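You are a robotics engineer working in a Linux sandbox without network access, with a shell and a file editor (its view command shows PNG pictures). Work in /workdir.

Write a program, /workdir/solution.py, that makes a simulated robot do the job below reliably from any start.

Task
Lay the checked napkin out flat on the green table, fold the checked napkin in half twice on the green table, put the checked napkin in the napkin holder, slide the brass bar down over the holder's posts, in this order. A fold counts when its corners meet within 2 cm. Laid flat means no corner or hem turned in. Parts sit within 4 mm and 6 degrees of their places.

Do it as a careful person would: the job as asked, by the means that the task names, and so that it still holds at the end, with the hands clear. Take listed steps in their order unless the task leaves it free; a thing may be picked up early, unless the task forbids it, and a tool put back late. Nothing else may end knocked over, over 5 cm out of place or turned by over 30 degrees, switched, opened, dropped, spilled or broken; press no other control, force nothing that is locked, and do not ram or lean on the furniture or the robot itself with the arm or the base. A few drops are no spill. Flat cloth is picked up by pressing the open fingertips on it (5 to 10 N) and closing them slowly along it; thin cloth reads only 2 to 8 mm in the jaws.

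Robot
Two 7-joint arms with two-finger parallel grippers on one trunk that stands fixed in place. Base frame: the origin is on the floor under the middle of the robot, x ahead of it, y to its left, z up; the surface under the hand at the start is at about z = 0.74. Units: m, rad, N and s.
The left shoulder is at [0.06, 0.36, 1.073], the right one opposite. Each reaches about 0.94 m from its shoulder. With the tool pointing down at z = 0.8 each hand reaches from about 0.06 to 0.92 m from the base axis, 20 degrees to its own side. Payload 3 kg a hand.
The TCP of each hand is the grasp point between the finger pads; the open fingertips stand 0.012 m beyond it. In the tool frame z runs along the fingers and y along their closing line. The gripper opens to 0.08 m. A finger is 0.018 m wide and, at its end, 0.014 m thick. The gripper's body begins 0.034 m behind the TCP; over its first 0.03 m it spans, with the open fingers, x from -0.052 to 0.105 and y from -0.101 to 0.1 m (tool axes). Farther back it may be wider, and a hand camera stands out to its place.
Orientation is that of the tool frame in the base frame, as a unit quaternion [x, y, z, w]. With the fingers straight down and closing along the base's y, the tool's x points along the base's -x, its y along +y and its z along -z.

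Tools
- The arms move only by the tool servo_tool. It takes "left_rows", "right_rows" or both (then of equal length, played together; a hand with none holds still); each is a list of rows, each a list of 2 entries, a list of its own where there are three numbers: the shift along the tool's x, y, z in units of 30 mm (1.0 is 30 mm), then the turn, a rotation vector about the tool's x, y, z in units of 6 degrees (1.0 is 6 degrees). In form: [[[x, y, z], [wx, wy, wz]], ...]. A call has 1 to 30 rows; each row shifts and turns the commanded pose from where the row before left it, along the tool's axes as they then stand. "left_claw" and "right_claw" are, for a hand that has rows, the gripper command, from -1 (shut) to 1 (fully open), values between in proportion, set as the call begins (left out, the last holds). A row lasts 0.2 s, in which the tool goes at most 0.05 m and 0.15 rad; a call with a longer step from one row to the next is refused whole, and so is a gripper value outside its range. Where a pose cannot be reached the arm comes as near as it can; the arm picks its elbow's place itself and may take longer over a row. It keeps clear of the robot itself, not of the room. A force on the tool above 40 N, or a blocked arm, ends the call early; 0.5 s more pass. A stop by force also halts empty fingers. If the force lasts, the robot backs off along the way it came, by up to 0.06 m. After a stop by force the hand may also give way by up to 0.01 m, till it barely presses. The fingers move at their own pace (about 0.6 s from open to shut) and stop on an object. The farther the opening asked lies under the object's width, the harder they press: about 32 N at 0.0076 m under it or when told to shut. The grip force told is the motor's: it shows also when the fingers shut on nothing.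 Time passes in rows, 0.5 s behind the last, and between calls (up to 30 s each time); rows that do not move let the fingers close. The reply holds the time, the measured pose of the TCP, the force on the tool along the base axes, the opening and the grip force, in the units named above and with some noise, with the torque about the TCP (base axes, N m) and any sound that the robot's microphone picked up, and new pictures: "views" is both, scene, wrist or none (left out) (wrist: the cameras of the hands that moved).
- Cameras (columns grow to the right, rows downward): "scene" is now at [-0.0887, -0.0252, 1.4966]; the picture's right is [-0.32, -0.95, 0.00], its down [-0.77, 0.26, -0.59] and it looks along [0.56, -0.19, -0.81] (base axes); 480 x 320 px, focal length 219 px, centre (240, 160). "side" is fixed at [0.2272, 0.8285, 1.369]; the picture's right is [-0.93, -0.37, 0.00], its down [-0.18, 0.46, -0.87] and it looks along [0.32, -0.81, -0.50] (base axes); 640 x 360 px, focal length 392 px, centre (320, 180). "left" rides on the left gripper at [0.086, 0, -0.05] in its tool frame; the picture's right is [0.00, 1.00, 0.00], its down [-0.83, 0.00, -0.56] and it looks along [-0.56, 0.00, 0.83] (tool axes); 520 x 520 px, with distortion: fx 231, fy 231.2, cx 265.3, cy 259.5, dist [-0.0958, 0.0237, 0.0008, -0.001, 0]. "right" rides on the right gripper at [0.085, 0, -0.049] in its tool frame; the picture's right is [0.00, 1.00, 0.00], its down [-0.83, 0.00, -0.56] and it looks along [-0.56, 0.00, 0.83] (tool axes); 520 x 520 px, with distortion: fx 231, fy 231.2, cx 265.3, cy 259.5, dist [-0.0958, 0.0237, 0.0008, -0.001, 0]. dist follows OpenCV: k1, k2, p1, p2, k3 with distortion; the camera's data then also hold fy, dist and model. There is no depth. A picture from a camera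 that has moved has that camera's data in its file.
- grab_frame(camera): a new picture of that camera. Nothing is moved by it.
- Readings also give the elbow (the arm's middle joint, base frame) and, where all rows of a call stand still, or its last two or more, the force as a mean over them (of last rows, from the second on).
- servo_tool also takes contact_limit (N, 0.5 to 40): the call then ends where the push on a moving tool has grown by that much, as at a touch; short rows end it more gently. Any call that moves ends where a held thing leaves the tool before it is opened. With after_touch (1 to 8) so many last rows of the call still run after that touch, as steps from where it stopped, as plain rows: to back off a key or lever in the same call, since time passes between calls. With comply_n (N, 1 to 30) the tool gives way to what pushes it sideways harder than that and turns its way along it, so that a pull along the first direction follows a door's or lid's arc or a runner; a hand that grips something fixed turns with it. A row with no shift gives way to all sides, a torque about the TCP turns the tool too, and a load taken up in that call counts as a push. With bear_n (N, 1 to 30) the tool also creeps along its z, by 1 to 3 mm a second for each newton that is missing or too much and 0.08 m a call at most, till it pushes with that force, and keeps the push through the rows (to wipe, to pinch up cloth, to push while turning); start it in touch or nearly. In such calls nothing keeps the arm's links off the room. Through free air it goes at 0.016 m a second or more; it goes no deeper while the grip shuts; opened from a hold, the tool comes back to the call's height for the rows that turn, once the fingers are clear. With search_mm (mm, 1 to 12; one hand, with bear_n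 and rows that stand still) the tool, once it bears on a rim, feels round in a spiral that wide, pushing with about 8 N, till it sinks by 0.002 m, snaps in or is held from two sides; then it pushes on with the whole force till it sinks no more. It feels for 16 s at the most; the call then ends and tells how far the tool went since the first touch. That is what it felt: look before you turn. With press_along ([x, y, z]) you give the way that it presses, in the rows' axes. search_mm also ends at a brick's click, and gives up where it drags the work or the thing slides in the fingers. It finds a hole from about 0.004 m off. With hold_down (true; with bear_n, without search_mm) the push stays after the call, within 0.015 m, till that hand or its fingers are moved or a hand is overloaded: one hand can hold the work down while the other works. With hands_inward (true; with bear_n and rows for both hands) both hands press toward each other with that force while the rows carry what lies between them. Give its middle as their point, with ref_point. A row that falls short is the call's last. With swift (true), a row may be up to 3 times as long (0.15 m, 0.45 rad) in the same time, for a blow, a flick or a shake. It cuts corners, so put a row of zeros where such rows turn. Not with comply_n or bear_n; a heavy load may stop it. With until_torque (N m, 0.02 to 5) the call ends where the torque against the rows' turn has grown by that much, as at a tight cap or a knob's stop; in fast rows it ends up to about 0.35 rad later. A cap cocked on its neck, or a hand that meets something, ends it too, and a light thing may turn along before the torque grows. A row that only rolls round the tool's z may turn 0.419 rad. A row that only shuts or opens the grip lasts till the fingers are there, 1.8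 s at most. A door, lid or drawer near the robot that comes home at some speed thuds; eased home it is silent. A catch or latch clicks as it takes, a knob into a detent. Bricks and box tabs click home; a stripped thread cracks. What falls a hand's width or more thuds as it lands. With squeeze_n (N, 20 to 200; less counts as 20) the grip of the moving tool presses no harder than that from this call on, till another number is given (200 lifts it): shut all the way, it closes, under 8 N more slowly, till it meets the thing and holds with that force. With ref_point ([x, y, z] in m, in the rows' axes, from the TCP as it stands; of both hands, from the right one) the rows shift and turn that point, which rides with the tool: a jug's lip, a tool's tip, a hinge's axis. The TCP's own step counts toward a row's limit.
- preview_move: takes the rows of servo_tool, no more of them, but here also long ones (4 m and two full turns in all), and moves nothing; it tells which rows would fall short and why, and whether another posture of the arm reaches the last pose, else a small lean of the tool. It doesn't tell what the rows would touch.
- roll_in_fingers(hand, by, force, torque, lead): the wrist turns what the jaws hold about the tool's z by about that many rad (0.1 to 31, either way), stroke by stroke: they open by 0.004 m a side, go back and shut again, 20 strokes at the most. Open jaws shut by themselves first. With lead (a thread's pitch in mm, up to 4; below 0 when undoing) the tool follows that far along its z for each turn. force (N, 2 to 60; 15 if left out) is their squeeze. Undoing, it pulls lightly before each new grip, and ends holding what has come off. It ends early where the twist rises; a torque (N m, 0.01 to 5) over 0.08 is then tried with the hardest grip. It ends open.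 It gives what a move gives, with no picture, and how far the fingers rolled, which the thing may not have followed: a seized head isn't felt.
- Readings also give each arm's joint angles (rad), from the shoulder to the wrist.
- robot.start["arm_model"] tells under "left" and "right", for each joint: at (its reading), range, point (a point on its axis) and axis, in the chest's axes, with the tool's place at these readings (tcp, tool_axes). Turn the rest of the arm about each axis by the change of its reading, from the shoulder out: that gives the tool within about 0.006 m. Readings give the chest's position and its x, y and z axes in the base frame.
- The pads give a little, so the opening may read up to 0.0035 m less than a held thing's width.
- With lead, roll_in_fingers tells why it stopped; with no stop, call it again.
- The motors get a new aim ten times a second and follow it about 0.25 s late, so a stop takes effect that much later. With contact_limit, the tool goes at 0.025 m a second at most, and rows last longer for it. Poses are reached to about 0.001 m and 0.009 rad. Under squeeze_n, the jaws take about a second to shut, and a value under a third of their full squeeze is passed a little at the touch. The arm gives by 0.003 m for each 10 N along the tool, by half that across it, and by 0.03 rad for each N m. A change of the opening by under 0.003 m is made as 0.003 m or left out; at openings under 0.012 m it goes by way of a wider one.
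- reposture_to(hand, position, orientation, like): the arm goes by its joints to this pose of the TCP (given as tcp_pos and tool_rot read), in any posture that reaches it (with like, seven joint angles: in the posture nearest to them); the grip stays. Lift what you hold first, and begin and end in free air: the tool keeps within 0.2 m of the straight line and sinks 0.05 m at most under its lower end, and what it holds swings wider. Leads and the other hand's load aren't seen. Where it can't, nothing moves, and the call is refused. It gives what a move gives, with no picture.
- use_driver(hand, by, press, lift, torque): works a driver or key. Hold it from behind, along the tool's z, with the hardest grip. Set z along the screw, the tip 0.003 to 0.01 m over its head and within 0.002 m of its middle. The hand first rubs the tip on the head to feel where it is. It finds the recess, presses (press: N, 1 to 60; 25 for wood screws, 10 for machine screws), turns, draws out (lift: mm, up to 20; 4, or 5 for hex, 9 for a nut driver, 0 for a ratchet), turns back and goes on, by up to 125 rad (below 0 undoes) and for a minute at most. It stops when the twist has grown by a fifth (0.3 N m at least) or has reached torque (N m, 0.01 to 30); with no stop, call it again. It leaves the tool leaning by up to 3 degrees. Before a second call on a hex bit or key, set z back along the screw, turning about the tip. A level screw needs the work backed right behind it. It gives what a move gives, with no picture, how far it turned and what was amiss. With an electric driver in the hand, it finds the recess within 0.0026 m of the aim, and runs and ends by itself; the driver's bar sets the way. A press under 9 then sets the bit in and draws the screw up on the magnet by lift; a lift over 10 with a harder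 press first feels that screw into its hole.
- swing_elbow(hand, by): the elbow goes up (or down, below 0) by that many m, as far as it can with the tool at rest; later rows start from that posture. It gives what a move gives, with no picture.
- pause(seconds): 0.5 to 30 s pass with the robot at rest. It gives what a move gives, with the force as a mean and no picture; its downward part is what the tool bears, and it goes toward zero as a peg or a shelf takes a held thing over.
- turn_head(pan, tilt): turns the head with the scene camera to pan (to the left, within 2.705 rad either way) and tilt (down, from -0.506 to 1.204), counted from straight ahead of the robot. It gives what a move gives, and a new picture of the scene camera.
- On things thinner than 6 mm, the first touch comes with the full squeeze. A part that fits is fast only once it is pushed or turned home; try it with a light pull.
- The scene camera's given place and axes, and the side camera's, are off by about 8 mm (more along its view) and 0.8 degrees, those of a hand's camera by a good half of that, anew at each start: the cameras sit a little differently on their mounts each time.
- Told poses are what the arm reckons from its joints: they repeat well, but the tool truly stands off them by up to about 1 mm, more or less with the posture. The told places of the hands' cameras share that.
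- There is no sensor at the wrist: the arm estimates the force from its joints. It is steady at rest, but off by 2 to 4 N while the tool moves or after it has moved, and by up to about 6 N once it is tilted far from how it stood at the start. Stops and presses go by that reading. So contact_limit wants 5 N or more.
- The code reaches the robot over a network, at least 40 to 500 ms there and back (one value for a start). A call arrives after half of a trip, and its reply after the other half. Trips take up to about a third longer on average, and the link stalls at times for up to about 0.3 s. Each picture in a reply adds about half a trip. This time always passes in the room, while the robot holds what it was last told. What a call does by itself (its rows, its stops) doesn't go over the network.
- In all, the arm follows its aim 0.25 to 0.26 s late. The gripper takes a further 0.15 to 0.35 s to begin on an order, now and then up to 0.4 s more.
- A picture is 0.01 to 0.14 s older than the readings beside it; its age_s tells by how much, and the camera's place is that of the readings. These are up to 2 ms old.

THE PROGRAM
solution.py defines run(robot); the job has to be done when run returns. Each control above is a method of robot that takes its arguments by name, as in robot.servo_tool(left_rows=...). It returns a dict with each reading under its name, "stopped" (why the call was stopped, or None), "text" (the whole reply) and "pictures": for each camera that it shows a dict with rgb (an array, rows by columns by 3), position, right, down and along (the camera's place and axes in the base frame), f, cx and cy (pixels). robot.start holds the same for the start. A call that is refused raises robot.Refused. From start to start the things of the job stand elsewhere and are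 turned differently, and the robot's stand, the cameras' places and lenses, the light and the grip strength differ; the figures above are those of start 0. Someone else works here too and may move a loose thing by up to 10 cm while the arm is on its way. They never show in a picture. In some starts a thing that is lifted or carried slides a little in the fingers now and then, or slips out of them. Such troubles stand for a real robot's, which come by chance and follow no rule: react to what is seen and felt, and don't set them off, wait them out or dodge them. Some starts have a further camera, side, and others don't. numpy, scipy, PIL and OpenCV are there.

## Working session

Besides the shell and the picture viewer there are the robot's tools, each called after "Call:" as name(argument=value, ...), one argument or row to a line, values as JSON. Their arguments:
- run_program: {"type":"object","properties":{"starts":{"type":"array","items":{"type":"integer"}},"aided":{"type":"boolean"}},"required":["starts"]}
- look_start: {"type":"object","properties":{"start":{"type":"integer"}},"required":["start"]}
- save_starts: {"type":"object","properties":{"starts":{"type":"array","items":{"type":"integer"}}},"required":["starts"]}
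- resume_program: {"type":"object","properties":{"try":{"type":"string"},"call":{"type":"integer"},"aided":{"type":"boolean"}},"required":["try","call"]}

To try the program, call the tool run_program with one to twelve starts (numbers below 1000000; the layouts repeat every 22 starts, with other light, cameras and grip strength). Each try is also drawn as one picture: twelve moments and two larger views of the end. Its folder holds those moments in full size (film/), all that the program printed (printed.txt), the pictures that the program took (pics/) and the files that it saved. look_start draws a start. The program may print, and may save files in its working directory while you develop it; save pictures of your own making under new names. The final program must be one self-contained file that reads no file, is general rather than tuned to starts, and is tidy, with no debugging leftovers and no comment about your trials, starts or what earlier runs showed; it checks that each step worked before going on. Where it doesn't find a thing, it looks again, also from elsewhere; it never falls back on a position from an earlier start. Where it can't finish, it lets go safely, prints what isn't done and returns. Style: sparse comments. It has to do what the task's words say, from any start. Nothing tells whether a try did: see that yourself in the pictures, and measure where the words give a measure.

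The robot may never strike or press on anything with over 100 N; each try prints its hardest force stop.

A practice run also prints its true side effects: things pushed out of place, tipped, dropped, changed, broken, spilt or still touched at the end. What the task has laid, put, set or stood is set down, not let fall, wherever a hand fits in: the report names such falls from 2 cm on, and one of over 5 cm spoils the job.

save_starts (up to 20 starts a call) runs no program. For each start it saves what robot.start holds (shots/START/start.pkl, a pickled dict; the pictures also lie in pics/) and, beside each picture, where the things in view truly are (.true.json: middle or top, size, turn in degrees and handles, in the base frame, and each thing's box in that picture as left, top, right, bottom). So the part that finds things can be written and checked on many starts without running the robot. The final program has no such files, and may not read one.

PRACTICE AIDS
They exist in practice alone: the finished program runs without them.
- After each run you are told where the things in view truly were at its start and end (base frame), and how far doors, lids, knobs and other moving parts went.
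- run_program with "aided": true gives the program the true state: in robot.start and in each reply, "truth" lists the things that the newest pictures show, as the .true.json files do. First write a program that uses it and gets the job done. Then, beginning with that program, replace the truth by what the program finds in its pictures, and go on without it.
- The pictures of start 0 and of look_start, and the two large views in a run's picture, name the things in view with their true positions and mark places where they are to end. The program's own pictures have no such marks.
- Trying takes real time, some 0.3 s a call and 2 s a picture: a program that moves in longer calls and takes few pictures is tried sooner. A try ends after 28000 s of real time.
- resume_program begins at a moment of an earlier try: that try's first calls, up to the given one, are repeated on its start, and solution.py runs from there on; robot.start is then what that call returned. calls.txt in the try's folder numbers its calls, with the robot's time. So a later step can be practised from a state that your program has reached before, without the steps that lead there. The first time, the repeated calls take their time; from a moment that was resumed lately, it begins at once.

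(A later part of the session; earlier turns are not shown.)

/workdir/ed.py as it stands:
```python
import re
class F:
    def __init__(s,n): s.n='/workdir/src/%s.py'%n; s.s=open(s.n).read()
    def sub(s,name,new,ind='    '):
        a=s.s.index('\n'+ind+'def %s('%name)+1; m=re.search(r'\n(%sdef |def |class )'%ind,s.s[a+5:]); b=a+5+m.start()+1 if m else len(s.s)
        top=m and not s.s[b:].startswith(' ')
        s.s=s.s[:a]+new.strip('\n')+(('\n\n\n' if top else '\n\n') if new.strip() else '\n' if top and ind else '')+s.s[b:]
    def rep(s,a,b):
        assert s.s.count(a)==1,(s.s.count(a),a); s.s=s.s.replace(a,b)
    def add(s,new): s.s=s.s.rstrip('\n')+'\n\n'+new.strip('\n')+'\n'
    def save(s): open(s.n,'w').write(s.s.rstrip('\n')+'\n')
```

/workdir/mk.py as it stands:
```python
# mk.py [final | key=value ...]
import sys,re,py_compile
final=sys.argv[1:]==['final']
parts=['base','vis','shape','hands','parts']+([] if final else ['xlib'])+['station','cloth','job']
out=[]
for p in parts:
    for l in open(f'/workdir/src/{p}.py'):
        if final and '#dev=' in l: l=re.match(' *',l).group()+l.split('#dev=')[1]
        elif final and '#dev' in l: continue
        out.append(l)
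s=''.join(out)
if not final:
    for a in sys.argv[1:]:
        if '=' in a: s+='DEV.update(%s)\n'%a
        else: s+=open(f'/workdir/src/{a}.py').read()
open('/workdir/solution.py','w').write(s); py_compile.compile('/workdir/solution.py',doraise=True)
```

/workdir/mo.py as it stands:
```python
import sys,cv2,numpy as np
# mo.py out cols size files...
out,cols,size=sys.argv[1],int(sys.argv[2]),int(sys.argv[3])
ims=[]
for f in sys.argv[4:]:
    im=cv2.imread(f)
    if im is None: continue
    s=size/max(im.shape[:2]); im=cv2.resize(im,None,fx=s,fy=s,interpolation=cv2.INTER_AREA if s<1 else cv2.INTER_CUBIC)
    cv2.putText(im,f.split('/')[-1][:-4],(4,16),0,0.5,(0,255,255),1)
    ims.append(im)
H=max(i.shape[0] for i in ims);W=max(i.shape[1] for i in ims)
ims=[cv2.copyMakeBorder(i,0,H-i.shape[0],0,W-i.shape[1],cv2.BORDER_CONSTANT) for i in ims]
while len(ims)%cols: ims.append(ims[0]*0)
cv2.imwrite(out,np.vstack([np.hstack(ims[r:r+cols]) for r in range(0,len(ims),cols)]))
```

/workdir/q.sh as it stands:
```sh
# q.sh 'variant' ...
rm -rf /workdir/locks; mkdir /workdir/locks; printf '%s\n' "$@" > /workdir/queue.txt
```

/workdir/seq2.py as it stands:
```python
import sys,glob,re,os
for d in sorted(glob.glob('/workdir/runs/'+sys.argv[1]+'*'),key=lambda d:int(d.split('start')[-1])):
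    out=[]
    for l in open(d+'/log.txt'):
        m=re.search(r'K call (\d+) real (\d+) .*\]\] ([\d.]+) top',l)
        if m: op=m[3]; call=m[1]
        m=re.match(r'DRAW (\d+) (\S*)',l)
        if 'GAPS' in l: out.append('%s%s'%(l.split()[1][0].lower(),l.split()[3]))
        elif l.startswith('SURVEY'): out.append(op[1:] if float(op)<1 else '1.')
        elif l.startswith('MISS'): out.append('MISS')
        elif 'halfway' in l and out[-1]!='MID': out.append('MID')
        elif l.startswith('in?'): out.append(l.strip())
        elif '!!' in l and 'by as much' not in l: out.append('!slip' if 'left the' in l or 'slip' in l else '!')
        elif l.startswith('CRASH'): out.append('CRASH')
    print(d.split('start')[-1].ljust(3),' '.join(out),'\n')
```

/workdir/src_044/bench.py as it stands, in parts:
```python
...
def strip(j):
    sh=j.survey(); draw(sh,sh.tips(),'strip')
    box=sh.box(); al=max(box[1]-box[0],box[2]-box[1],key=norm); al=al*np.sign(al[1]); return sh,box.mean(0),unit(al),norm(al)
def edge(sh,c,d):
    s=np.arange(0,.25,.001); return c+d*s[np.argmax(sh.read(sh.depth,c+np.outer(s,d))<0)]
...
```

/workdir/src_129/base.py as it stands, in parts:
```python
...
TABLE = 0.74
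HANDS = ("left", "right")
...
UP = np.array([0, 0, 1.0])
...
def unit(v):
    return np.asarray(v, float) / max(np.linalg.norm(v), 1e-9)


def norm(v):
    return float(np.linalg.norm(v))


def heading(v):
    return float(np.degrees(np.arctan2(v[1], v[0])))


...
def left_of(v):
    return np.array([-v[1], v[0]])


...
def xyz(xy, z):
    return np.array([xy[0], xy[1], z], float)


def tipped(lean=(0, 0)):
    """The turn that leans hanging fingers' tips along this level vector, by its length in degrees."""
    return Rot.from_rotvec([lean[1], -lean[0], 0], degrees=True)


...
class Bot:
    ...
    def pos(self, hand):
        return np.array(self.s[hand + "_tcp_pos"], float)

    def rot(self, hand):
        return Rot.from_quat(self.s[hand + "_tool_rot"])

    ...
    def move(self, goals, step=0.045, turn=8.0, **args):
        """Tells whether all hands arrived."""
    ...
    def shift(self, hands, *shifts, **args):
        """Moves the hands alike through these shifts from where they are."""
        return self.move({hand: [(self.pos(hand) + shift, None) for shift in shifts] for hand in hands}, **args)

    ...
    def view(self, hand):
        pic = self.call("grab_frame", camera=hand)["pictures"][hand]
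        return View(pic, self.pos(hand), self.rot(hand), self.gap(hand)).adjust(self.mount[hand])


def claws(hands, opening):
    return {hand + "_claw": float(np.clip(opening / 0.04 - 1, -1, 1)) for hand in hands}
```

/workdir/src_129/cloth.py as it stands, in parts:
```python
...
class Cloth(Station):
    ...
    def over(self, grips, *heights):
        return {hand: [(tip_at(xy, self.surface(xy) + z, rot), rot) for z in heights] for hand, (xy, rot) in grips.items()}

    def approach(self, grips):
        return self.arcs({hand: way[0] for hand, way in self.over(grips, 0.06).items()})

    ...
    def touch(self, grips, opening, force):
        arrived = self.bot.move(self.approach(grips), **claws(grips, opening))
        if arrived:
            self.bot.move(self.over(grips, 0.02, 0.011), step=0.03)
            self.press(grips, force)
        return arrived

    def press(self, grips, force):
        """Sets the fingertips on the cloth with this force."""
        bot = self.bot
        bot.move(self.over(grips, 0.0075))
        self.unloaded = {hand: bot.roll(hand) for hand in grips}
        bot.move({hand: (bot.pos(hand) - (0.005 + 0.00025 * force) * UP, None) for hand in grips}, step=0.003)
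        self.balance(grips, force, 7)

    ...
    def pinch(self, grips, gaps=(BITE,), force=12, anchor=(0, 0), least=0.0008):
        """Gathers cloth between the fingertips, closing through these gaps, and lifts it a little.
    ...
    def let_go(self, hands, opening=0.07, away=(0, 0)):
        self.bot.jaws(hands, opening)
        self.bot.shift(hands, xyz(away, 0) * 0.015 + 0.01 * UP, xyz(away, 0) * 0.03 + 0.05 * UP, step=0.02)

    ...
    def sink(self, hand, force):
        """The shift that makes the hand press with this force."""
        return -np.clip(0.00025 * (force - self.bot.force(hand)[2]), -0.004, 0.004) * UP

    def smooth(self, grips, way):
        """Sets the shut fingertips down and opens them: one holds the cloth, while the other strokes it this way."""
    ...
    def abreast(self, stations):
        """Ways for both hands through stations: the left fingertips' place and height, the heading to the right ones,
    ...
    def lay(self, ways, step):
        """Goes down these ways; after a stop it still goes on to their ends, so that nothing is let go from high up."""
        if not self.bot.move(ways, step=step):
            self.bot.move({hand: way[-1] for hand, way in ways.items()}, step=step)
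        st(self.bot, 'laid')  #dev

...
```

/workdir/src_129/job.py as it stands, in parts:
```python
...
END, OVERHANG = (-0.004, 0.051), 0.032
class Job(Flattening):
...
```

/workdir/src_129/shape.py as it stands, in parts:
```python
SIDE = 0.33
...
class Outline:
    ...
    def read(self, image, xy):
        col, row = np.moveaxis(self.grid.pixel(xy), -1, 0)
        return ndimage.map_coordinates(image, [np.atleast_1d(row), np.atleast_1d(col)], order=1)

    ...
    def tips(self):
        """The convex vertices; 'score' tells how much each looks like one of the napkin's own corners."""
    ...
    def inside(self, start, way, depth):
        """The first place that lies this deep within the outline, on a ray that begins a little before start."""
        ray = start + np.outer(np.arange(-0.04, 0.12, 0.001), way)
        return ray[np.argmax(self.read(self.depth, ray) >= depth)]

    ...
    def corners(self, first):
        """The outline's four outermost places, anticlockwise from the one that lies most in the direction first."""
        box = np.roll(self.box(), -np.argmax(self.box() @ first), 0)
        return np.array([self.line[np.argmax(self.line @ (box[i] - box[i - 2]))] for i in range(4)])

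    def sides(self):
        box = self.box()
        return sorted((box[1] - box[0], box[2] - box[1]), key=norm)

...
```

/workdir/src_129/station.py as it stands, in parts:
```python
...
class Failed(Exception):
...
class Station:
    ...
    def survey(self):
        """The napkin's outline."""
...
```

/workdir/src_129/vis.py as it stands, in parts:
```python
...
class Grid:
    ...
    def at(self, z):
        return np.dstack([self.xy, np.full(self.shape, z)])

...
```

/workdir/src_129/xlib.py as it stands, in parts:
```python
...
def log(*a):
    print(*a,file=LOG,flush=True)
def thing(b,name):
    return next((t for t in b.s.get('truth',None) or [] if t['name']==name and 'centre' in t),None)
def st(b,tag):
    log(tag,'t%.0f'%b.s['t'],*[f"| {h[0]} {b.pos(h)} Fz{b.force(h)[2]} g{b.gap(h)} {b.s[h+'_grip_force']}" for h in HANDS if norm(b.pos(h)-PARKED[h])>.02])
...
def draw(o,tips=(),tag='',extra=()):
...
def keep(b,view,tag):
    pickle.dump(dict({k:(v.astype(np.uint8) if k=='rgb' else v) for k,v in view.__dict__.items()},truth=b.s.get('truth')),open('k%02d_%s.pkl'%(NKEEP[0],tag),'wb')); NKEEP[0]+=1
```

```bash
cd /workdir; cat > /tmp/e.py <<'E'
from ed import F
c=F('cloth')
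c.sub('smooth','''    def smooth(self, grips, way, steps=4, tilt=2, force=6):
        """Sets the shut fingertips down and opens them: one holds the cloth, while the other strokes it this way."""
        bot = self.bot
        grips = {hand: (xy, tipped(tilt * way) * rot) for hand, (xy, rot) in grips.items()}
        if not bot.move(self.approach(grips), **claws(grips, 0.004)):
            return
        bot.move(self.over(grips, 0.02, 0.012), step=0.012)
        self.press(grips, force)
        for opening in np.linspace(0.004, 0.08, steps + 1)[1:]:
            parts = (0.3, 0.7, 1, 1) if steps < 6 else (0.7, 1)
            bot.move({hand: [(bot.pos(hand) + self.sink(hand, force) + xyz(0.038 / steps * part * way, 0), None) for part in parts]
                      for hand in grips}, **claws(grips, opening))
        st(self.bot, 'smoothed')  #dev
        bot.shift(grips, 0.05 * UP)
''')
c.save()
E
python3 /tmp/e.py; cat > src/x5.py <<'E'
import os
def variant():
    q=open('/workdir/queue.txt').read().strip().split('\n')
    for i,l in enumerate(q):
        try: os.close(os.open('/workdir/locks/%d'%i,os.O_CREAT|os.O_EXCL))
        except FileExistsError: continue
        log('=== VARIANT',l); return l
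    return q[-1]
NS=[0]
def snap(b,tag,h='left'):
    v=b.view(h); cv2.imwrite('s%02d_%s.png'%(NS[0],tag),v.rgb.astype(np.uint8)[100:460,80:440,::-1]); NS[0]+=1
def fold_over(j,shape,grips,edge,along):
    V=eval(variant()); b=j.bot
    c=j.corners(shape); o=c[0]; ac=unit(c[1]-c[0]); al=left_of(ac)
    ends=lambda s,m:np.array([[1000*(s.inside(o+w*ac+q*al,sg*al,0)-o)@al for w in (.02,.07,.125)] for q,sg in ((m,1),(.36,-1))]).round().astype(int)
    g=lambda n:((np.array(n['own_corners'])-xyz(o,TABLE))@np.c_[xyz(al,0),xyz(ac,0),UP]*1000).round().astype(int)
    k=g(thing(b,'checked napkin')); order=np.argsort(k[:,0]); log('   MM strip mid',ends(shape,0).mean(0),'far',ends(shape,0)[1],*k[order].tolist())
    def K(tag):
        snap(b,tag); n=thing(b,'checked napkin'); n and log('   MM',tag,*g(n)[order].tolist())
    def M(tag):
        s=j.survey(); k=g(thing(b,'checked napkin')); keep(b,s.view,tag); draw(s,[],tag)
        w=(s.weave*np.exp(-4j*np.radians(heading(s.sides()[1])))).real
        log('   MM',tag,'crease %s far %s'%tuple(ends(s,.14)),*k[order].tolist(),'MAX %.0f'%max(norm((p-q)[:2]) for p in k for q in k),'box %.0f %.0f'%tuple(1000*norm(x) for x in s.sides()),'sm %.2f'%np.percentile(w[s.depth>.012],5))
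    if not j.pinch(grips, np.arange(np.ptp(END), 0.012, -0.012), 16, along): return False
    K('up'); across=heading(j.chord())
    chord = np.mean([shape.inside(p + SIDE * along, -along, 0) - p for p in edge], 0) + V.get('bias',.01) * left_of(along)
    along, half, held = unit(chord), norm(chord) / 2, END[1]
    top, end = half - held - 0.015, 2 * half - held + V.get('end',-.006)
    way = ((held + 0.045, 0.05), (half - 0.02, top), (half + 0.02, top), (end - 0.035, 0.05), (end, 0.012))
    j.lay(j.abreast([(edge[0] + s * along, z, across) for s, z in way]), 0.02)
    j.napkin = np.mean(edge, 0) + 0.75 * chord
    line={h:(b.tips(h)[:2],b.rot(h)) for h in HANDS}; at=lambda s:{h:(xy+s*along,r) for h,(xy,r) in line.items()}
    j.let_go(HANDS, 0.03); K('let'); M('loose')
    j.smooth(at(-.03),along,12,V['tilt'],V['force']); M('s1'); 
    j.smooth(at(-.02),along,12,6-V['tilt'],V['force']); M('s2')
    for d in (-.014,.014):
        gr=at(V['at'])
        if j.touch(gr,.004,V['f']): b.shift(HANDS,xyz(d*along,0),step=.004); b.shift(HANDS,.05*UP)
        M('%+d'%(1000*d))
    raise Failed('bench')
Job.fold_over=fold_over
E
sh q.sh 'dict(tilt=2,force=6,at=-.02,f=4)' 'dict(tilt=4,force=8,at=-.085,f=4)' 'dict(tilt=4,force=6,at=-.02,f=8)' 'dict(tilt=2,force=10,at=-.085,f=8)' 'dict(tilt=4,force=8,at=-.05,f=5)' 'dict(tilt=2,force=6,at=-.1,f=5)' 'dict(tilt=4,force=10,at=0,f=5)' 'dict(tilt=3,force=8,at=-.05,f=3)'; python3 mk.py real=850 x5 guard; grep -n "def sub" -A12 ed.py
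```

```text
4:    def sub(s,name,new,ind='    '):
5-        a=s.s.index('\n'+ind+'def %s('%name)+1; m=re.search(r'\n(%sdef |def |class )'%ind,s.s[a+5:]); b=a+5+m.start()+1 if m else len(s.s)
6-        top=m and not s.s[b:].startswith(' ')
7-        s.s=s.s[:a]+new.strip('\n')+(('\n\n\n' if top else '\n\n') if new.strip() else '\n' if top and ind else '')+s.s[b:]
8-    def rep(s,a,b):
9-        assert s.s.count(a)==1,(s.s.count(a),a); s.s=s.s.replace(a,b)
10-    def add(s,new): s.s=s.s.rstrip('\n')+'\n\n'+new.strip('\n')+'\n'
11-    def save(s): open(s.n,'w').write(s.s.rstrip('\n')+'\n')
```

Call:
run_program(
  starts=[3,25,47,69,10,32,54,4,26,7,29,13],
  aided=true,
)

```text
start 3: the program ran to its end; ended at 363 s after 188 calls; force stops 1, the hardest at 40 N; side effects: none; picture: runs/130_start3/film.png
truly, at the start (base frame, m): checked napkin middle [0.598, -0.76, 0.76], its own corners [[0.698, -0.708, 0.741], [0.639, -0.82, 0.741], [0.624, -0.823, 0.756], [0.471, -0.656, 0.741]], 29% lying open; green table top [0.596, -0.3, 0.74], turned -90.0 degrees; napkin holder top [0.442, -0.02, 0.756], turned -90.0 degrees; brass bar middle [0.277, -0.02, 0.757], turned -90.0 degrees; napkin holder middle [0.442, -0.02, 0.784], turned -90.0 degrees; slim maple board middle [0.405, -0.02, 0.745], turned -90.0 degrees
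truly, at the end (base frame, m): checked napkin middle [0.604, -0.504, 0.746], its own corners [[0.707, -0.377, 0.741], [0.53, -0.335, 0.741], [0.741, -0.567, 0.741], [0.603, -0.598, 0.751]], 45% lying open; green table top [0.596, -0.3, 0.74], turned -90.0 degrees; napkin holder top [0.442, -0.02, 0.756], turned -90.0 degrees; brass bar middle [0.277, -0.02, 0.757], turned -90.0 degrees; napkin holder middle [0.442, -0.02, 0.784], turned -90.0 degrees
Stopped: the napkin did not come to lie flat. Not done: laying the napkin flat, folding it twice, putting it in the holder, sliding the bar over the posts.

start 25: the program ran to its end; ended at 356 s after 187 calls; force stops 0; side effects: none; picture: runs/130_start25/film.png
truly, at the start (base frame, m): checked napkin middle [0.598, -0.76, 0.76], its own corners [[0.698, -0.708, 0.741], [0.639, -0.82, 0.741], [0.624, -0.823, 0.756], [0.471, -0.656, 0.741]], 29% lying open; green table top [0.596, -0.3, 0.74], turned -90.0 degrees; napkin holder top [0.442, -0.02, 0.756], turned -90.0 degrees; brass bar middle [0.277, -0.02, 0.757], turned -90.0 degrees; napkin holder middle [0.442, -0.02, 0.784], turned -90.0 degrees; slim maple board middle [0.405, -0.02, 0.745], turned -90.0 degrees
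truly, at the end (base frame, m): checked napkin middle [0.664, -0.374, 0.743], its own corners [[0.564, -0.537, 0.741], [0.864, -0.448, 0.745], [0.747, -0.16, 0.741], [0.45, -0.301, 0.743]], 88% lying open; green table top [0.596, -0.3, 0.74], turned -90.0 degrees; napkin holder top [0.442, -0.02, 0.756], turned -90.0 degrees; brass bar middle [0.277, -0.02, 0.757], turned -90.0 degrees; napkin holder middle [0.442, -0.02, 0.784], turned -90.0 degrees
Stopped: the napkin did not come to lie flat. Not done: laying the napkin flat, folding it twice, putting it in the holder, sliding the bar over the posts.

start 47: the program ran to its end; ended at 498 s after 300 calls; force stops 4, the hardest at 40 N; side effects: none; picture: runs/130_start47/film.png
truly, at the start (base frame, m): checked napkin middle [0.598, -0.76, 0.76], its own corners [[0.698, -0.708, 0.741], [0.639, -0.82, 0.741], [0.624, -0.823, 0.756], [0.471, -0.656, 0.741]], 29% lying open; green table top [0.596, -0.3, 0.74], turned -90.0 degrees; napkin holder top [0.442, -0.02, 0.756], turned -90.0 degrees; brass bar middle [0.277, -0.02, 0.757], turned -90.0 degrees; napkin holder middle [0.442, -0.02, 0.784], turned -90.0 degrees; slim maple board middle [0.405, -0.02, 0.745], turned -90.0 degrees
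truly, at the end (base frame, m): checked napkin middle [0.708, -0.257, 0.745], its own corners [[0.754, -0.156, 0.764], [0.669, -0.218, 0.743], [0.731, -0.143, 0.741], [0.719, -0.139, 0.741]], 28% lying open; green table top [0.596, -0.3, 0.74], turned -90.0 degrees; napkin holder top [0.442, -0.02, 0.756], turned -90.0 degrees; brass bar middle [0.277, -0.02, 0.757], turned -90.0 degrees; napkin holder middle [0.442, -0.02, 0.784], turned -90.0 degrees
Stopped: bench. Not done: folding it twice, putting it in the holder, sliding the bar over the posts.

start 69: the program ran to its end; ended at 442 s after 213 calls; force stops 1, the hardest at 40 N; side effects: none; picture: runs/130_start69/film.png
truly, at the start (base frame, m): checked napkin middle [0.598, -0.76, 0.76], its own corners [[0.698, -0.708, 0.741], [0.639, -0.82, 0.741], [0.624, -0.823, 0.756], [0.471, -0.656, 0.741]], 29% lying open; green table top [0.596, -0.3, 0.74], turned -90.0 degrees; napkin holder top [0.442, -0.02, 0.756], turned -90.0 degrees; brass bar middle [0.277, -0.02, 0.757], turned -90.0 degrees; napkin holder middle [0.442, -0.02, 0.784], turned -90.0 degrees; slim maple board middle [0.405, -0.02, 0.745], turned -90.0 degrees
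truly, at the end (base frame, m): checked napkin middle [0.613, -0.335, 0.743], its own corners [[0.437, -0.193, 0.743], [0.665, -0.179, 0.756], [0.813, -0.457, 0.741], [0.492, -0.522, 0.746]], 84% lying open; green table top [0.596, -0.3, 0.74], turned -90.0 degrees; napkin holder top [0.442, -0.02, 0.756], turned -90.0 degrees; brass bar middle [0.277, -0.02, 0.757], turned -90.0 degrees; napkin holder middle [0.442, -0.02, 0.784], turned -90.0 degrees
Stopped: the napkin did not come to lie flat. Not done: laying the napkin flat, folding it twice, putting it in the holder, sliding the bar over the posts.

start 10: the program ran to its end; ended at 334 s after 173 calls; force stops 1, the hardest at 40 N; side effects: none; picture: runs/130_start10/film.png
truly, at the start (base frame, m): checked napkin middle [0.623, -0.721, 0.76], its own corners [[0.719, -0.656, 0.741], [0.673, -0.779, 0.757], [0.659, -0.769, 0.754], [0.512, -0.626, 0.741]], 28% lying open; green table top [0.646, -0.3, 0.74], turned -90.0 degrees; napkin holder top [0.492, -0.02, 0.756], turned -90.0 degrees; brass bar middle [0.316, 0.005, 0.757], turned -76.0 degrees; napkin holder middle [0.492, -0.02, 0.784], turned -90.0 degrees; slim maple board middle [0.455, -0.02, 0.745], turned -90.0 degrees
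truly, at the end (base frame, m): checked napkin middle [0.495, -0.417, 0.75], its own corners [[0.561, -0.527, 0.749], [0.443, -0.3, 0.751], [0.382, -0.284, 0.745], [0.562, -0.511, 0.755]], 30% lying open; green table top [0.646, -0.3, 0.74], turned -90.0 degrees; napkin holder top [0.492, -0.02, 0.756], turned -90.0 degrees; brass bar middle [0.316, 0.005, 0.757], turned -76.0 degrees
Stopped: the napkin did not come to lie flat. Not done: laying the napkin flat, folding it twice, putting it in the holder, sliding the bar over the posts.

start 32: the program ran to its end; ended at 575 s after 324 calls; force stops 0; side effects: none; picture: runs/130_start32/film.png
truly, at the start (base frame, m): checked napkin middle [0.624, -0.721, 0.76], its own corners [[0.719, -0.656, 0.741], [0.673, -0.779, 0.757], [0.659, -0.769, 0.754], [0.512, -0.626, 0.741]], 28% lying open; green table top [0.646, -0.3, 0.74], turned -90.0 degrees; napkin holder top [0.492, -0.02, 0.756], turned -90.0 degrees; brass bar middle [0.316, 0.005, 0.757], turned -76.0 degrees; napkin holder middle [0.492, -0.02, 0.784], turned -90.0 degrees; slim maple board middle [0.455, -0.02, 0.745], turned -90.0 degrees
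truly, at the end (base frame, m): checked napkin middle [0.72, -0.226, 0.744], its own corners [[0.742, -0.117, 0.742], [0.732, -0.116, 0.741], [0.723, -0.131, 0.743], [0.671, -0.171, 0.75]], 27% lying open; green table top [0.646, -0.3, 0.74], turned -90.0 degrees; napkin holder top [0.493, -0.02, 0.756], turned -90.0 degrees; brass bar middle [0.316, 0.005, 0.757], turned -76.0 degrees
Stopped: bench. Not done: folding it twice, putting it in the holder, sliding the bar over the posts.

start 54: the program ran to its end; ended at 356 s after 193 calls; force stops 0; side effects: none; picture: runs/130_start54/film.png
truly, at the start (base frame, m): checked napkin middle [0.624, -0.721, 0.76], its own corners [[0.719, -0.656, 0.741], [0.673, -0.779, 0.757], [0.659, -0.769, 0.754], [0.512, -0.626, 0.741]], 28% lying open; green table top [0.646, -0.3, 0.74], turned -90.0 degrees; napkin holder top [0.492, -0.02, 0.756], turned -90.0 degrees; brass bar middle [0.316, 0.005, 0.757], turned -76.0 degrees; napkin holder middle [0.492, -0.02, 0.784], turned -90.0 degrees; slim maple board middle [0.455, -0.02, 0.745], turned -90.0 degrees
truly, at the end (base frame, m): checked napkin middle [0.654, -0.324, 0.745], its own corners [[0.783, -0.453, 0.755], [0.566, -0.515, 0.749], [0.459, -0.211, 0.741], [0.652, -0.189, 0.742]], 74% lying open; green table top [0.646, -0.3, 0.74], turned -90.0 degrees; napkin holder top [0.492, -0.02, 0.756], turned -90.0 degrees; brass bar middle [0.316, 0.005, 0.757], turned -76.0 degrees
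Stopped: the napkin did not come to lie flat. Not done: laying the napkin flat, folding it twice, putting it in the holder, sliding the bar over the posts.

start 4: the program ran to its end; ended at 350 s after 182 calls; force stops 4, the hardest at 40 N; side effects: none; picture: runs/130_start4/film.png
truly, at the start (base frame, m): checked napkin middle [0.512, -0.759, 0.76], its own corners [[0.605, -0.699, 0.741], [0.573, -0.81, 0.742], [0.557, -0.847, 0.756], [0.433, -0.661, 0.741]], 26% lying open; green table top [0.596, -0.35, 0.74], turned -90.0 degrees; napkin holder top [0.442, -0.07, 0.756], turned -90.0 degrees; brass bar middle [0.258, 0.023, 0.757], turned -99.0 degrees; napkin holder middle [0.442, -0.07, 0.784], turned -90.0 degrees; slim maple board middle [0.405, -0.07, 0.745], turned -90.0 degrees
truly, at the end (base frame, m): checked napkin middle [0.54, -0.499, 0.748], its own corners [[0.495, -0.297, 0.752], [0.504, -0.484, 0.741], [0.603, -0.639, 0.767], [0.492, -0.45, 0.741]], 37% lying open; green table top [0.596, -0.35, 0.74], turned -90.0 degrees; napkin holder top [0.442, -0.07, 0.756], turned -90.0 degrees; brass bar middle [0.258, 0.023, 0.757], turned -99.0 degrees
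Stopped: the napkin did not come to lie flat. Not done: laying the napkin flat, folding it twice, putting it in the holder, sliding the bar over the posts.

start 26: the program ran to its end; ended at 402 s after 233 calls; force stops 6, the hardest at 40 N; side effects: none; picture: runs/130_start26/film.png
truly, at the start (base frame, m): checked napkin middle [0.512, -0.759, 0.76], its own corners [[0.605, -0.699, 0.741], [0.573, -0.81, 0.742], [0.557, -0.847, 0.756], [0.433, -0.661, 0.741]], 26% lying open; green table top [0.596, -0.35, 0.74], turned -90.0 degrees; napkin holder top [0.442, -0.07, 0.756], turned -90.0 degrees; brass bar middle [0.258, 0.023, 0.757], turned -99.0 degrees; napkin holder middle [0.442, -0.07, 0.784], turned -90.0 degrees; slim maple board middle [0.405, -0.07, 0.745], turned -90.0 degrees
truly, at the end (base frame, m): checked napkin middle [0.559, -0.509, 0.75], its own corners [[0.638, -0.682, 0.741], [0.585, -0.486, 0.741], [0.489, -0.346, 0.741], [0.476, -0.534, 0.747]], 37% lying open; green table top [0.596, -0.35, 0.74], turned -90.0 degrees; napkin holder top [0.442, -0.07, 0.756], turned -90.0 degrees; brass bar middle [0.258, 0.023, 0.757], turned -99.0 degrees
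Stopped: the napkin did not come to lie flat. Not done: laying the napkin flat, folding it twice, putting it in the holder, sliding the bar over the posts.

start 7: the program ran to its end; ended at 423 s after 232 calls; force stops 0; side effects: none; picture: runs/130_start7/film.png
truly, at the start (base frame, m): checked napkin middle [0.591, -0.734, 0.761], its own corners [[0.691, -0.693, 0.741], [0.62, -0.771, 0.74], [0.615, -0.762, 0.786], [0.457, -0.628, 0.741]], 29% lying open; green table top [0.596, -0.3, 0.74], turned -90.0 degrees; napkin holder top [0.442, -0.02, 0.756], turned -90.0 degrees; brass bar middle [0.267, 0.074, 0.757], turned -103.0 degrees; napkin holder middle [0.442, -0.02, 0.784], turned -90.0 degrees; slim maple board middle [0.405, -0.02, 0.745], turned -90.0 degrees
truly, at the end (base frame, m): checked napkin middle [0.469, -0.448, 0.743], its own corners [[0.678, -0.526, 0.741], [0.44, -0.617, 0.773], [0.289, -0.352, 0.741], [0.525, -0.246, 0.753]], 82% lying open; green table top [0.596, -0.3, 0.74], turned -90.0 degrees; napkin holder top [0.442, -0.02, 0.756], turned -90.0 degrees; brass bar middle [0.267, 0.074, 0.757], turned -103.0 degrees; napkin holder middle [0.442, -0.02, 0.784], turned -90.0 degrees
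Stopped: the napkin did not come to lie flat. Not done: laying the napkin flat, folding it twice, putting it in the holder, sliding the bar over the posts.

start 29: the program ran to its end; ended at 395 s after 173 calls; force stops 0; side effects: none; picture: runs/130_start29/film.png
truly, at the start (base frame, m): checked napkin middle [0.591, -0.734, 0.761], its own corners [[0.691, -0.693, 0.741], [0.62, -0.771, 0.74], [0.615, -0.762, 0.786], [0.457, -0.628, 0.741]], 29% lying open; green table top [0.596, -0.3, 0.74], turned -90.0 degrees; napkin holder top [0.442, -0.02, 0.756], turned -90.0 degrees; brass bar middle [0.267, 0.074, 0.757], turned -103.0 degrees; napkin holder middle [0.442, -0.02, 0.784], turned -90.0 degrees; slim maple board middle [0.405, -0.02, 0.745], turned -90.0 degrees
truly, at the end (base frame, m): checked napkin middle [0.565, -0.394, 0.745], its own corners [[0.542, -0.576, 0.741], [0.758, -0.478, 0.741], [0.623, -0.183, 0.741], [0.482, -0.349, 0.779]], 68% lying open; green table top [0.596, -0.3, 0.74], turned -90.0 degrees; napkin holder top [0.442, -0.02, 0.756], turned -90.0 degrees; brass bar middle [0.267, 0.074, 0.757], turned -103.0 degrees; napkin holder middle [0.442, -0.02, 0.784], turned -90.0 degrees
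Stopped: the napkin did not come to lie flat. Not done: laying the napkin flat, folding it twice, putting it in the holder, sliding the bar over the posts.

start 13: the program ran to its end; ended at 457 s after 267 calls; force stops 0; side effects: none; picture: runs/130_start13/film.png
truly, at the start (base frame, m): checked napkin middle [0.61, -0.707, 0.759], its own corners [[0.71, -0.66, 0.741], [0.653, -0.765, 0.742], [0.659, -0.758, 0.756], [0.513, -0.616, 0.741]], 25% lying open; green table top [0.596, -0.3, 0.74], turned -90.0 degrees; napkin holder top [0.442, -0.02, 0.756], turned -90.0 degrees; brass bar middle [0.269, -0.097, 0.757], turned -85.0 degrees; napkin holder middle [0.442, -0.02, 0.784], turned -90.0 degrees; slim maple board middle [0.405, -0.02, 0.745], turned -90.0 degrees
truly, at the end (base frame, m): checked napkin middle [0.582, -0.411, 0.741], its own corners [[0.704, -0.209, 0.741], [0.404, -0.301, 0.741], [0.457, -0.61, 0.741], [0.772, -0.534, 0.741]], 98% lying open; green table top [0.596, -0.3, 0.74], turned -90.0 degrees; napkin holder top [0.442, -0.02, 0.756], turned -90.0 degrees; brass bar middle [0.269, -0.097, 0.757], turned -85.0 degrees; napkin holder middle [0.442, -0.02, 0.784], turned -90.0 degrees
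Stopped: the napkin did not come to lie flat. Not done: laying the napkin flat, folding it twice, putting it in the holder, sliding the bar over the posts.
```

```bash
cd /workdir; grep -h -E "VARIANT|MM|GAPS" runs/130_start{47,32}/log.txt | cut -c1-200; python3 seq2.py 130 | cut -c1-200; python3 mo.py /tmp/m.png 7 240 runs/130_start47/s0*.png $(ls runs/130_start47/d*.png | tail -5) runs/130_start32/s0*.png $(ls runs/130_start32/d*.png | tail -5)
```

```text
   GAPS FOLDED max 12 10[-4, 8, 0] 32[9, -8, 0] top 0.757 at [0.564, -0.408]
   GAPS FOLDED max 13 10[10, 2, 0] 32[-9, -10, 0] top 0.762 at [0.63, -0.298]
   GAPS FOLDED max 12 10[9, 1, 0] 32[-10, -8, 0] top 0.761 at [0.632, -0.296]
=== VARIANT dict(tilt=2,force=6,at=-.02,f=4)
   MM strip mid [163.5 166.5 169. ] far [328 333 337] [1, -4, 1] [10, -2, 1] [314, -40, 1] [323, -32, 1]
   MM up [68, -5, 20] [68, -2, 19] [312, -39, 1] [323, -30, 1]
   MM let [282, -19, 4] [235, 4, 3] [314, -40, 1] [323, -30, 1]
   MM loose crease [161 166 170] far [328 334 337] [282, -19, 4] [235, 4, 3] [314, -40, 1] [323, -30, 1] MAX 94 box 171 184 sm -0.02
   MM s1 crease [161 164 169] far [343 341 340] [337, -13, 22] [234, 5, 3] [314, -40, 1] [323, -30, 1] MAX 105 box 182 186 sm -0.15
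   MM s2 crease [161 165 169] far [343 341 338] [337, -13, 23] [234, 5, 3] [314, -39, 1] [323, -30, 1] MAX 105 box 184 185 sm -0.15
   MM -14 crease [158 163 166] far [343 337 336] [337, -8, 23] [231, 5, 3] [314, -39, 1] [323, -30, 1] MAX 107 box 188 188 sm -0.08
   MM +14 crease [161 167 171] far [343 341 340] [337, -10, 24] [233, 7, 3] [313, -41, 1] [322, -32, 1] MAX 105 box 185 188 sm -0.21
   GAPS FOLDED max 11 10[6, -10, -2] 32[-6, 4, -3] top 0.756 at [0.564, -0.409]
   GAPS FOLDED max 10 10[-10, -2, -2] 32[4, 4, -2] top 0.756 at [0.657, -0.268]
=== VARIANT dict(tilt=4,force=8,at=-.085,f=4)
   MM strip mid [168.  170.5 172. ] far [338 339 341] [5, -1, 8] [8, 3, 6] [332, -9, 1] [341, -5, 3]
   MM up [66, 29, 25] [65, 19, 34] [324, -11, 1] [334, -6, 3]
   MM let [267, 5, 32] [260, -1, 24] [325, -10, 1] [336, -6, 3]
   MM loose crease [161 164 168] far [333 337 339] [267, 5, 32] [260, -1, 24] [325, -10, 1] [336, -6, 3] MAX 76 box 174 176 sm 0.15
   MM s1 crease [162 164 168] far [334 337 339] [303, -3, 7] [246, -5, 7] [324, -11, 1] [335, -7, 3] MAX 89 box 173 178 sm 0.20
   MM s2 crease [161 163 165] far [332 337 336] [309, -5, 3] [245, -5, 9] [326, -13, 1] [334, -7, 1] MAX 89 box 173 178 sm -0.11
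   MM -14 crease [155 156 156] far [328 329 329] [307, 0, 3] [242, -2, 10] [324, -6, 1] [331, 1, 2] MAX 89 box 173 177 sm -0.07
   MM +14 crease [157 161 164] far [329 333 335] [307, -4, 3] [241, -1, 10] [323, -11, 1] [330, -4, 2] MAX 89 box 173 177 sm -0.07
3   .29 .38 .37 .62 .7 .7 !slip .27 .28 .32 ! .37 .45 

4   .26 .36 .31 .51 ! ! ! ! MISS .51 .33 .29 .31 .33 .41 .37 

7   .29 .51 .41 .41 .44 .72 .66 .9 .98 .98 .98 .98 .98 .77 .82 

10  .28 .39 !slip MISS .4 .36 ! .36 .35 .41 .32 .3 .3 

13  .25 .55 .64 .6 !slip MISS .58 .62 .62 .69 .69 .7 .69 .8 .98 .98 .99 .98 .98 

25  .29 .34 .4 .4 .26 .35 .52 .54 .61 .87 .88 

26  .26 .33 .43 .74 ! ! ! ! .75 .74 .82 ! .83 ! .83 .55 .43 .65 .37 

29  .29 .5 .41 .42 .41 .48 .49 .58 .68 

32  .28 .51 .46 .54 .65 .96 .98 .98 ! ! ! .82 .72 .92 .99 MID f11 f10 !slip 

47  .29 .35 .32 .52 .57 .69 .9 .97 MID .97 MID f12 f13 f12 ! ! ! ! 

54  .28 .36 .3 .33 .34 .36 .39 .41 .44 .47 .74 

69  .29 .36 ! .3 .56 .69 .96 .97 .98 .85 .76 .84 
```

View /tmp/m.png

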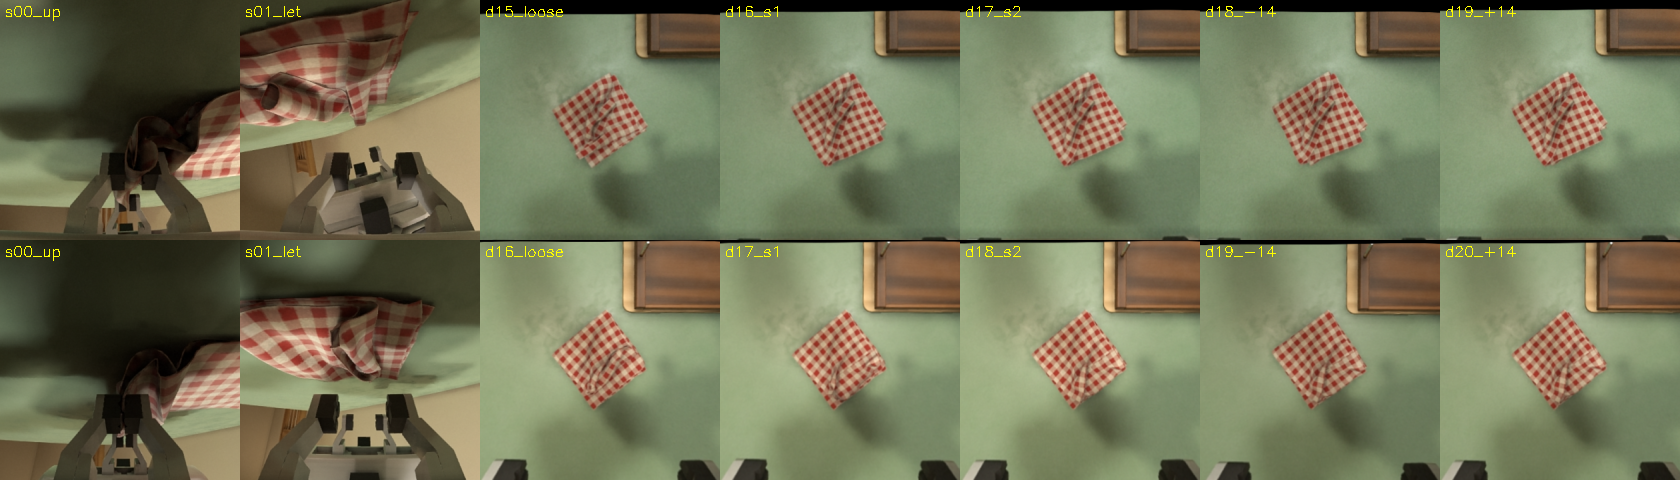

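```bash
cd /workdir; grep -l -i "mid" runs/*/log.txt 2>/dev/null | head -0; grep -H "VARIANT" runs/0[3-9]*/log.txt runs/1[01]*/log.txt 2>/dev/null | sed 's/runs\///; s/\/log.txt:=== VARIANT//' | cut -c1-150 | tail -75
```

```text
041_start2 hang(j,*plough(j,sh,.055),end=-.055)
042_start2 hang(j,*plough(j,sh,.072),end=-.045)
043_start2 ramp(j,*plough(j,to_far(j,sh),.034))
057_start2 fold2(j,gaps=(.08,.055,.035,.08,.055,.035,.02),forces=(16,12))
058_start2 only(j,gaps=(.058,.04,.03,.02,.012),forces=(16,12))
059_start2 only(j,gaps=(.08,.055,.035,.028,.02,.012),forces=(30,12))
060_start2 solo(j,gaps=(.08,.055,.035,.02),forces=(12,))
061_start2 solo(j,both=True,gaps=(.08,.055,.035,.02),forces=(16,12))
062_start2 tab(j,go=False)
063_start2 about(j); tab2(j)
064_start2 ends(j,sense=-1)
065_start2 ends(j,sense=-1,over=.03)
066_start2 ends(j,sense=-1,over=.045)
067_start2 ends(j,sense=-1,zend=.012)
068_start2 second(j); j.stow(); j.seat_bar(); gaps(b,"END")
069_start2 take(j)
070_start2 take(j,reach=.036)
071_start2 take(j,"near",.045)
072_start2 take(j,step=.006,every=3)
073_start2 take(j,reach=.036)
074_start2 take(j,reach=.075,every=9)
075_start2 apex(j)
076_start2 j.stow()
077_start2 rev(j)
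078_start2 rev(j,on=-.004,opening=.079)
080_start2 one(j)
081_start2 put(j)
082_start2 put(j,irons=((0,-1,6),(.055,1,6)))
083_start2 put(j,span=END,irons=((0,-1,6),(.055,1,6)))
084_start2 put(j,span=END,edge="near",x_end=.045,irons=((0,-1,6),))
085_start2 toedge(j)
086_start2 put(j,irons=((-.01,.02,-1,6),(.06,.045,1,6),(-.01,.055,1,6)))
087_start2 put2(j,irons=((-.01,-1,6),(.06,1,6),(-.01,1,6)))
088_start2 behind(j); low(j,irons=((0,0,-1,6),))
089_start2 behind(j); low(j,span=(-.004,.07),x_end=-.025,irons=((.01,0,-1,6),))
090_start2 stow(j)
091_start2 stow(j)
092_start2 sh(j,.2*towards(30-50),step=.045); sh(j,.15*towards(210),step=.045); sh(j,.15*towards(30),step=.045); sh(j,.15*towards(-60),step=.045); sh(
093_start2 sh(j,.2*towards(-60)); sh(j,.15*towards(30)); sh(j,.15*towards(120)); sh(j,.1*towards(210)); end(j)
094_start2 stow(j)
095_start2 stow(j)
096_start2 br(j,-1)
097_start2 j.bring=lambda j=j: br(j,-1,up=()); stow(j,210)
098_start2 br(j,-1,COMB)
099_start2 br(j,1,COMB)
100_start2 br(j,-1,LEAN,hang=25)
101_start2 br(j,-1,LOW)
102_start2 j.fold_strip() and stow(j,210)
103_start2 pl(j)
104_start2 pl(j,(.012,.068),14)
105_start2 pl(j,force=20,pics=0)
106_start2 pl(j,(.004,.05),20,pics=0)
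107_start2 pl(j,(.011,.05),20,pics=0)
108_start2 pl(j,(-.004,.047),10,inset=.01,pics=0)
109_start2 j.napkin=np.array([.626,-.297]); j.fold_strip() and stow(j,210)
110_start2 sp(j,1,-1)
111_start2 sp(j,1,-1)
112_start2 sp(j,1,-1)
113_start2 sp(j,1,-1)
114_start2 sp(j,1,-1)
115_start2 sp(j,1,-1,1,-1)
116_start2 sp(j,1,-1,1,-1)
117_start2 sp(j,1,-1,1,-1)
119_start10 pl(j,END,20,0,back=False)
```

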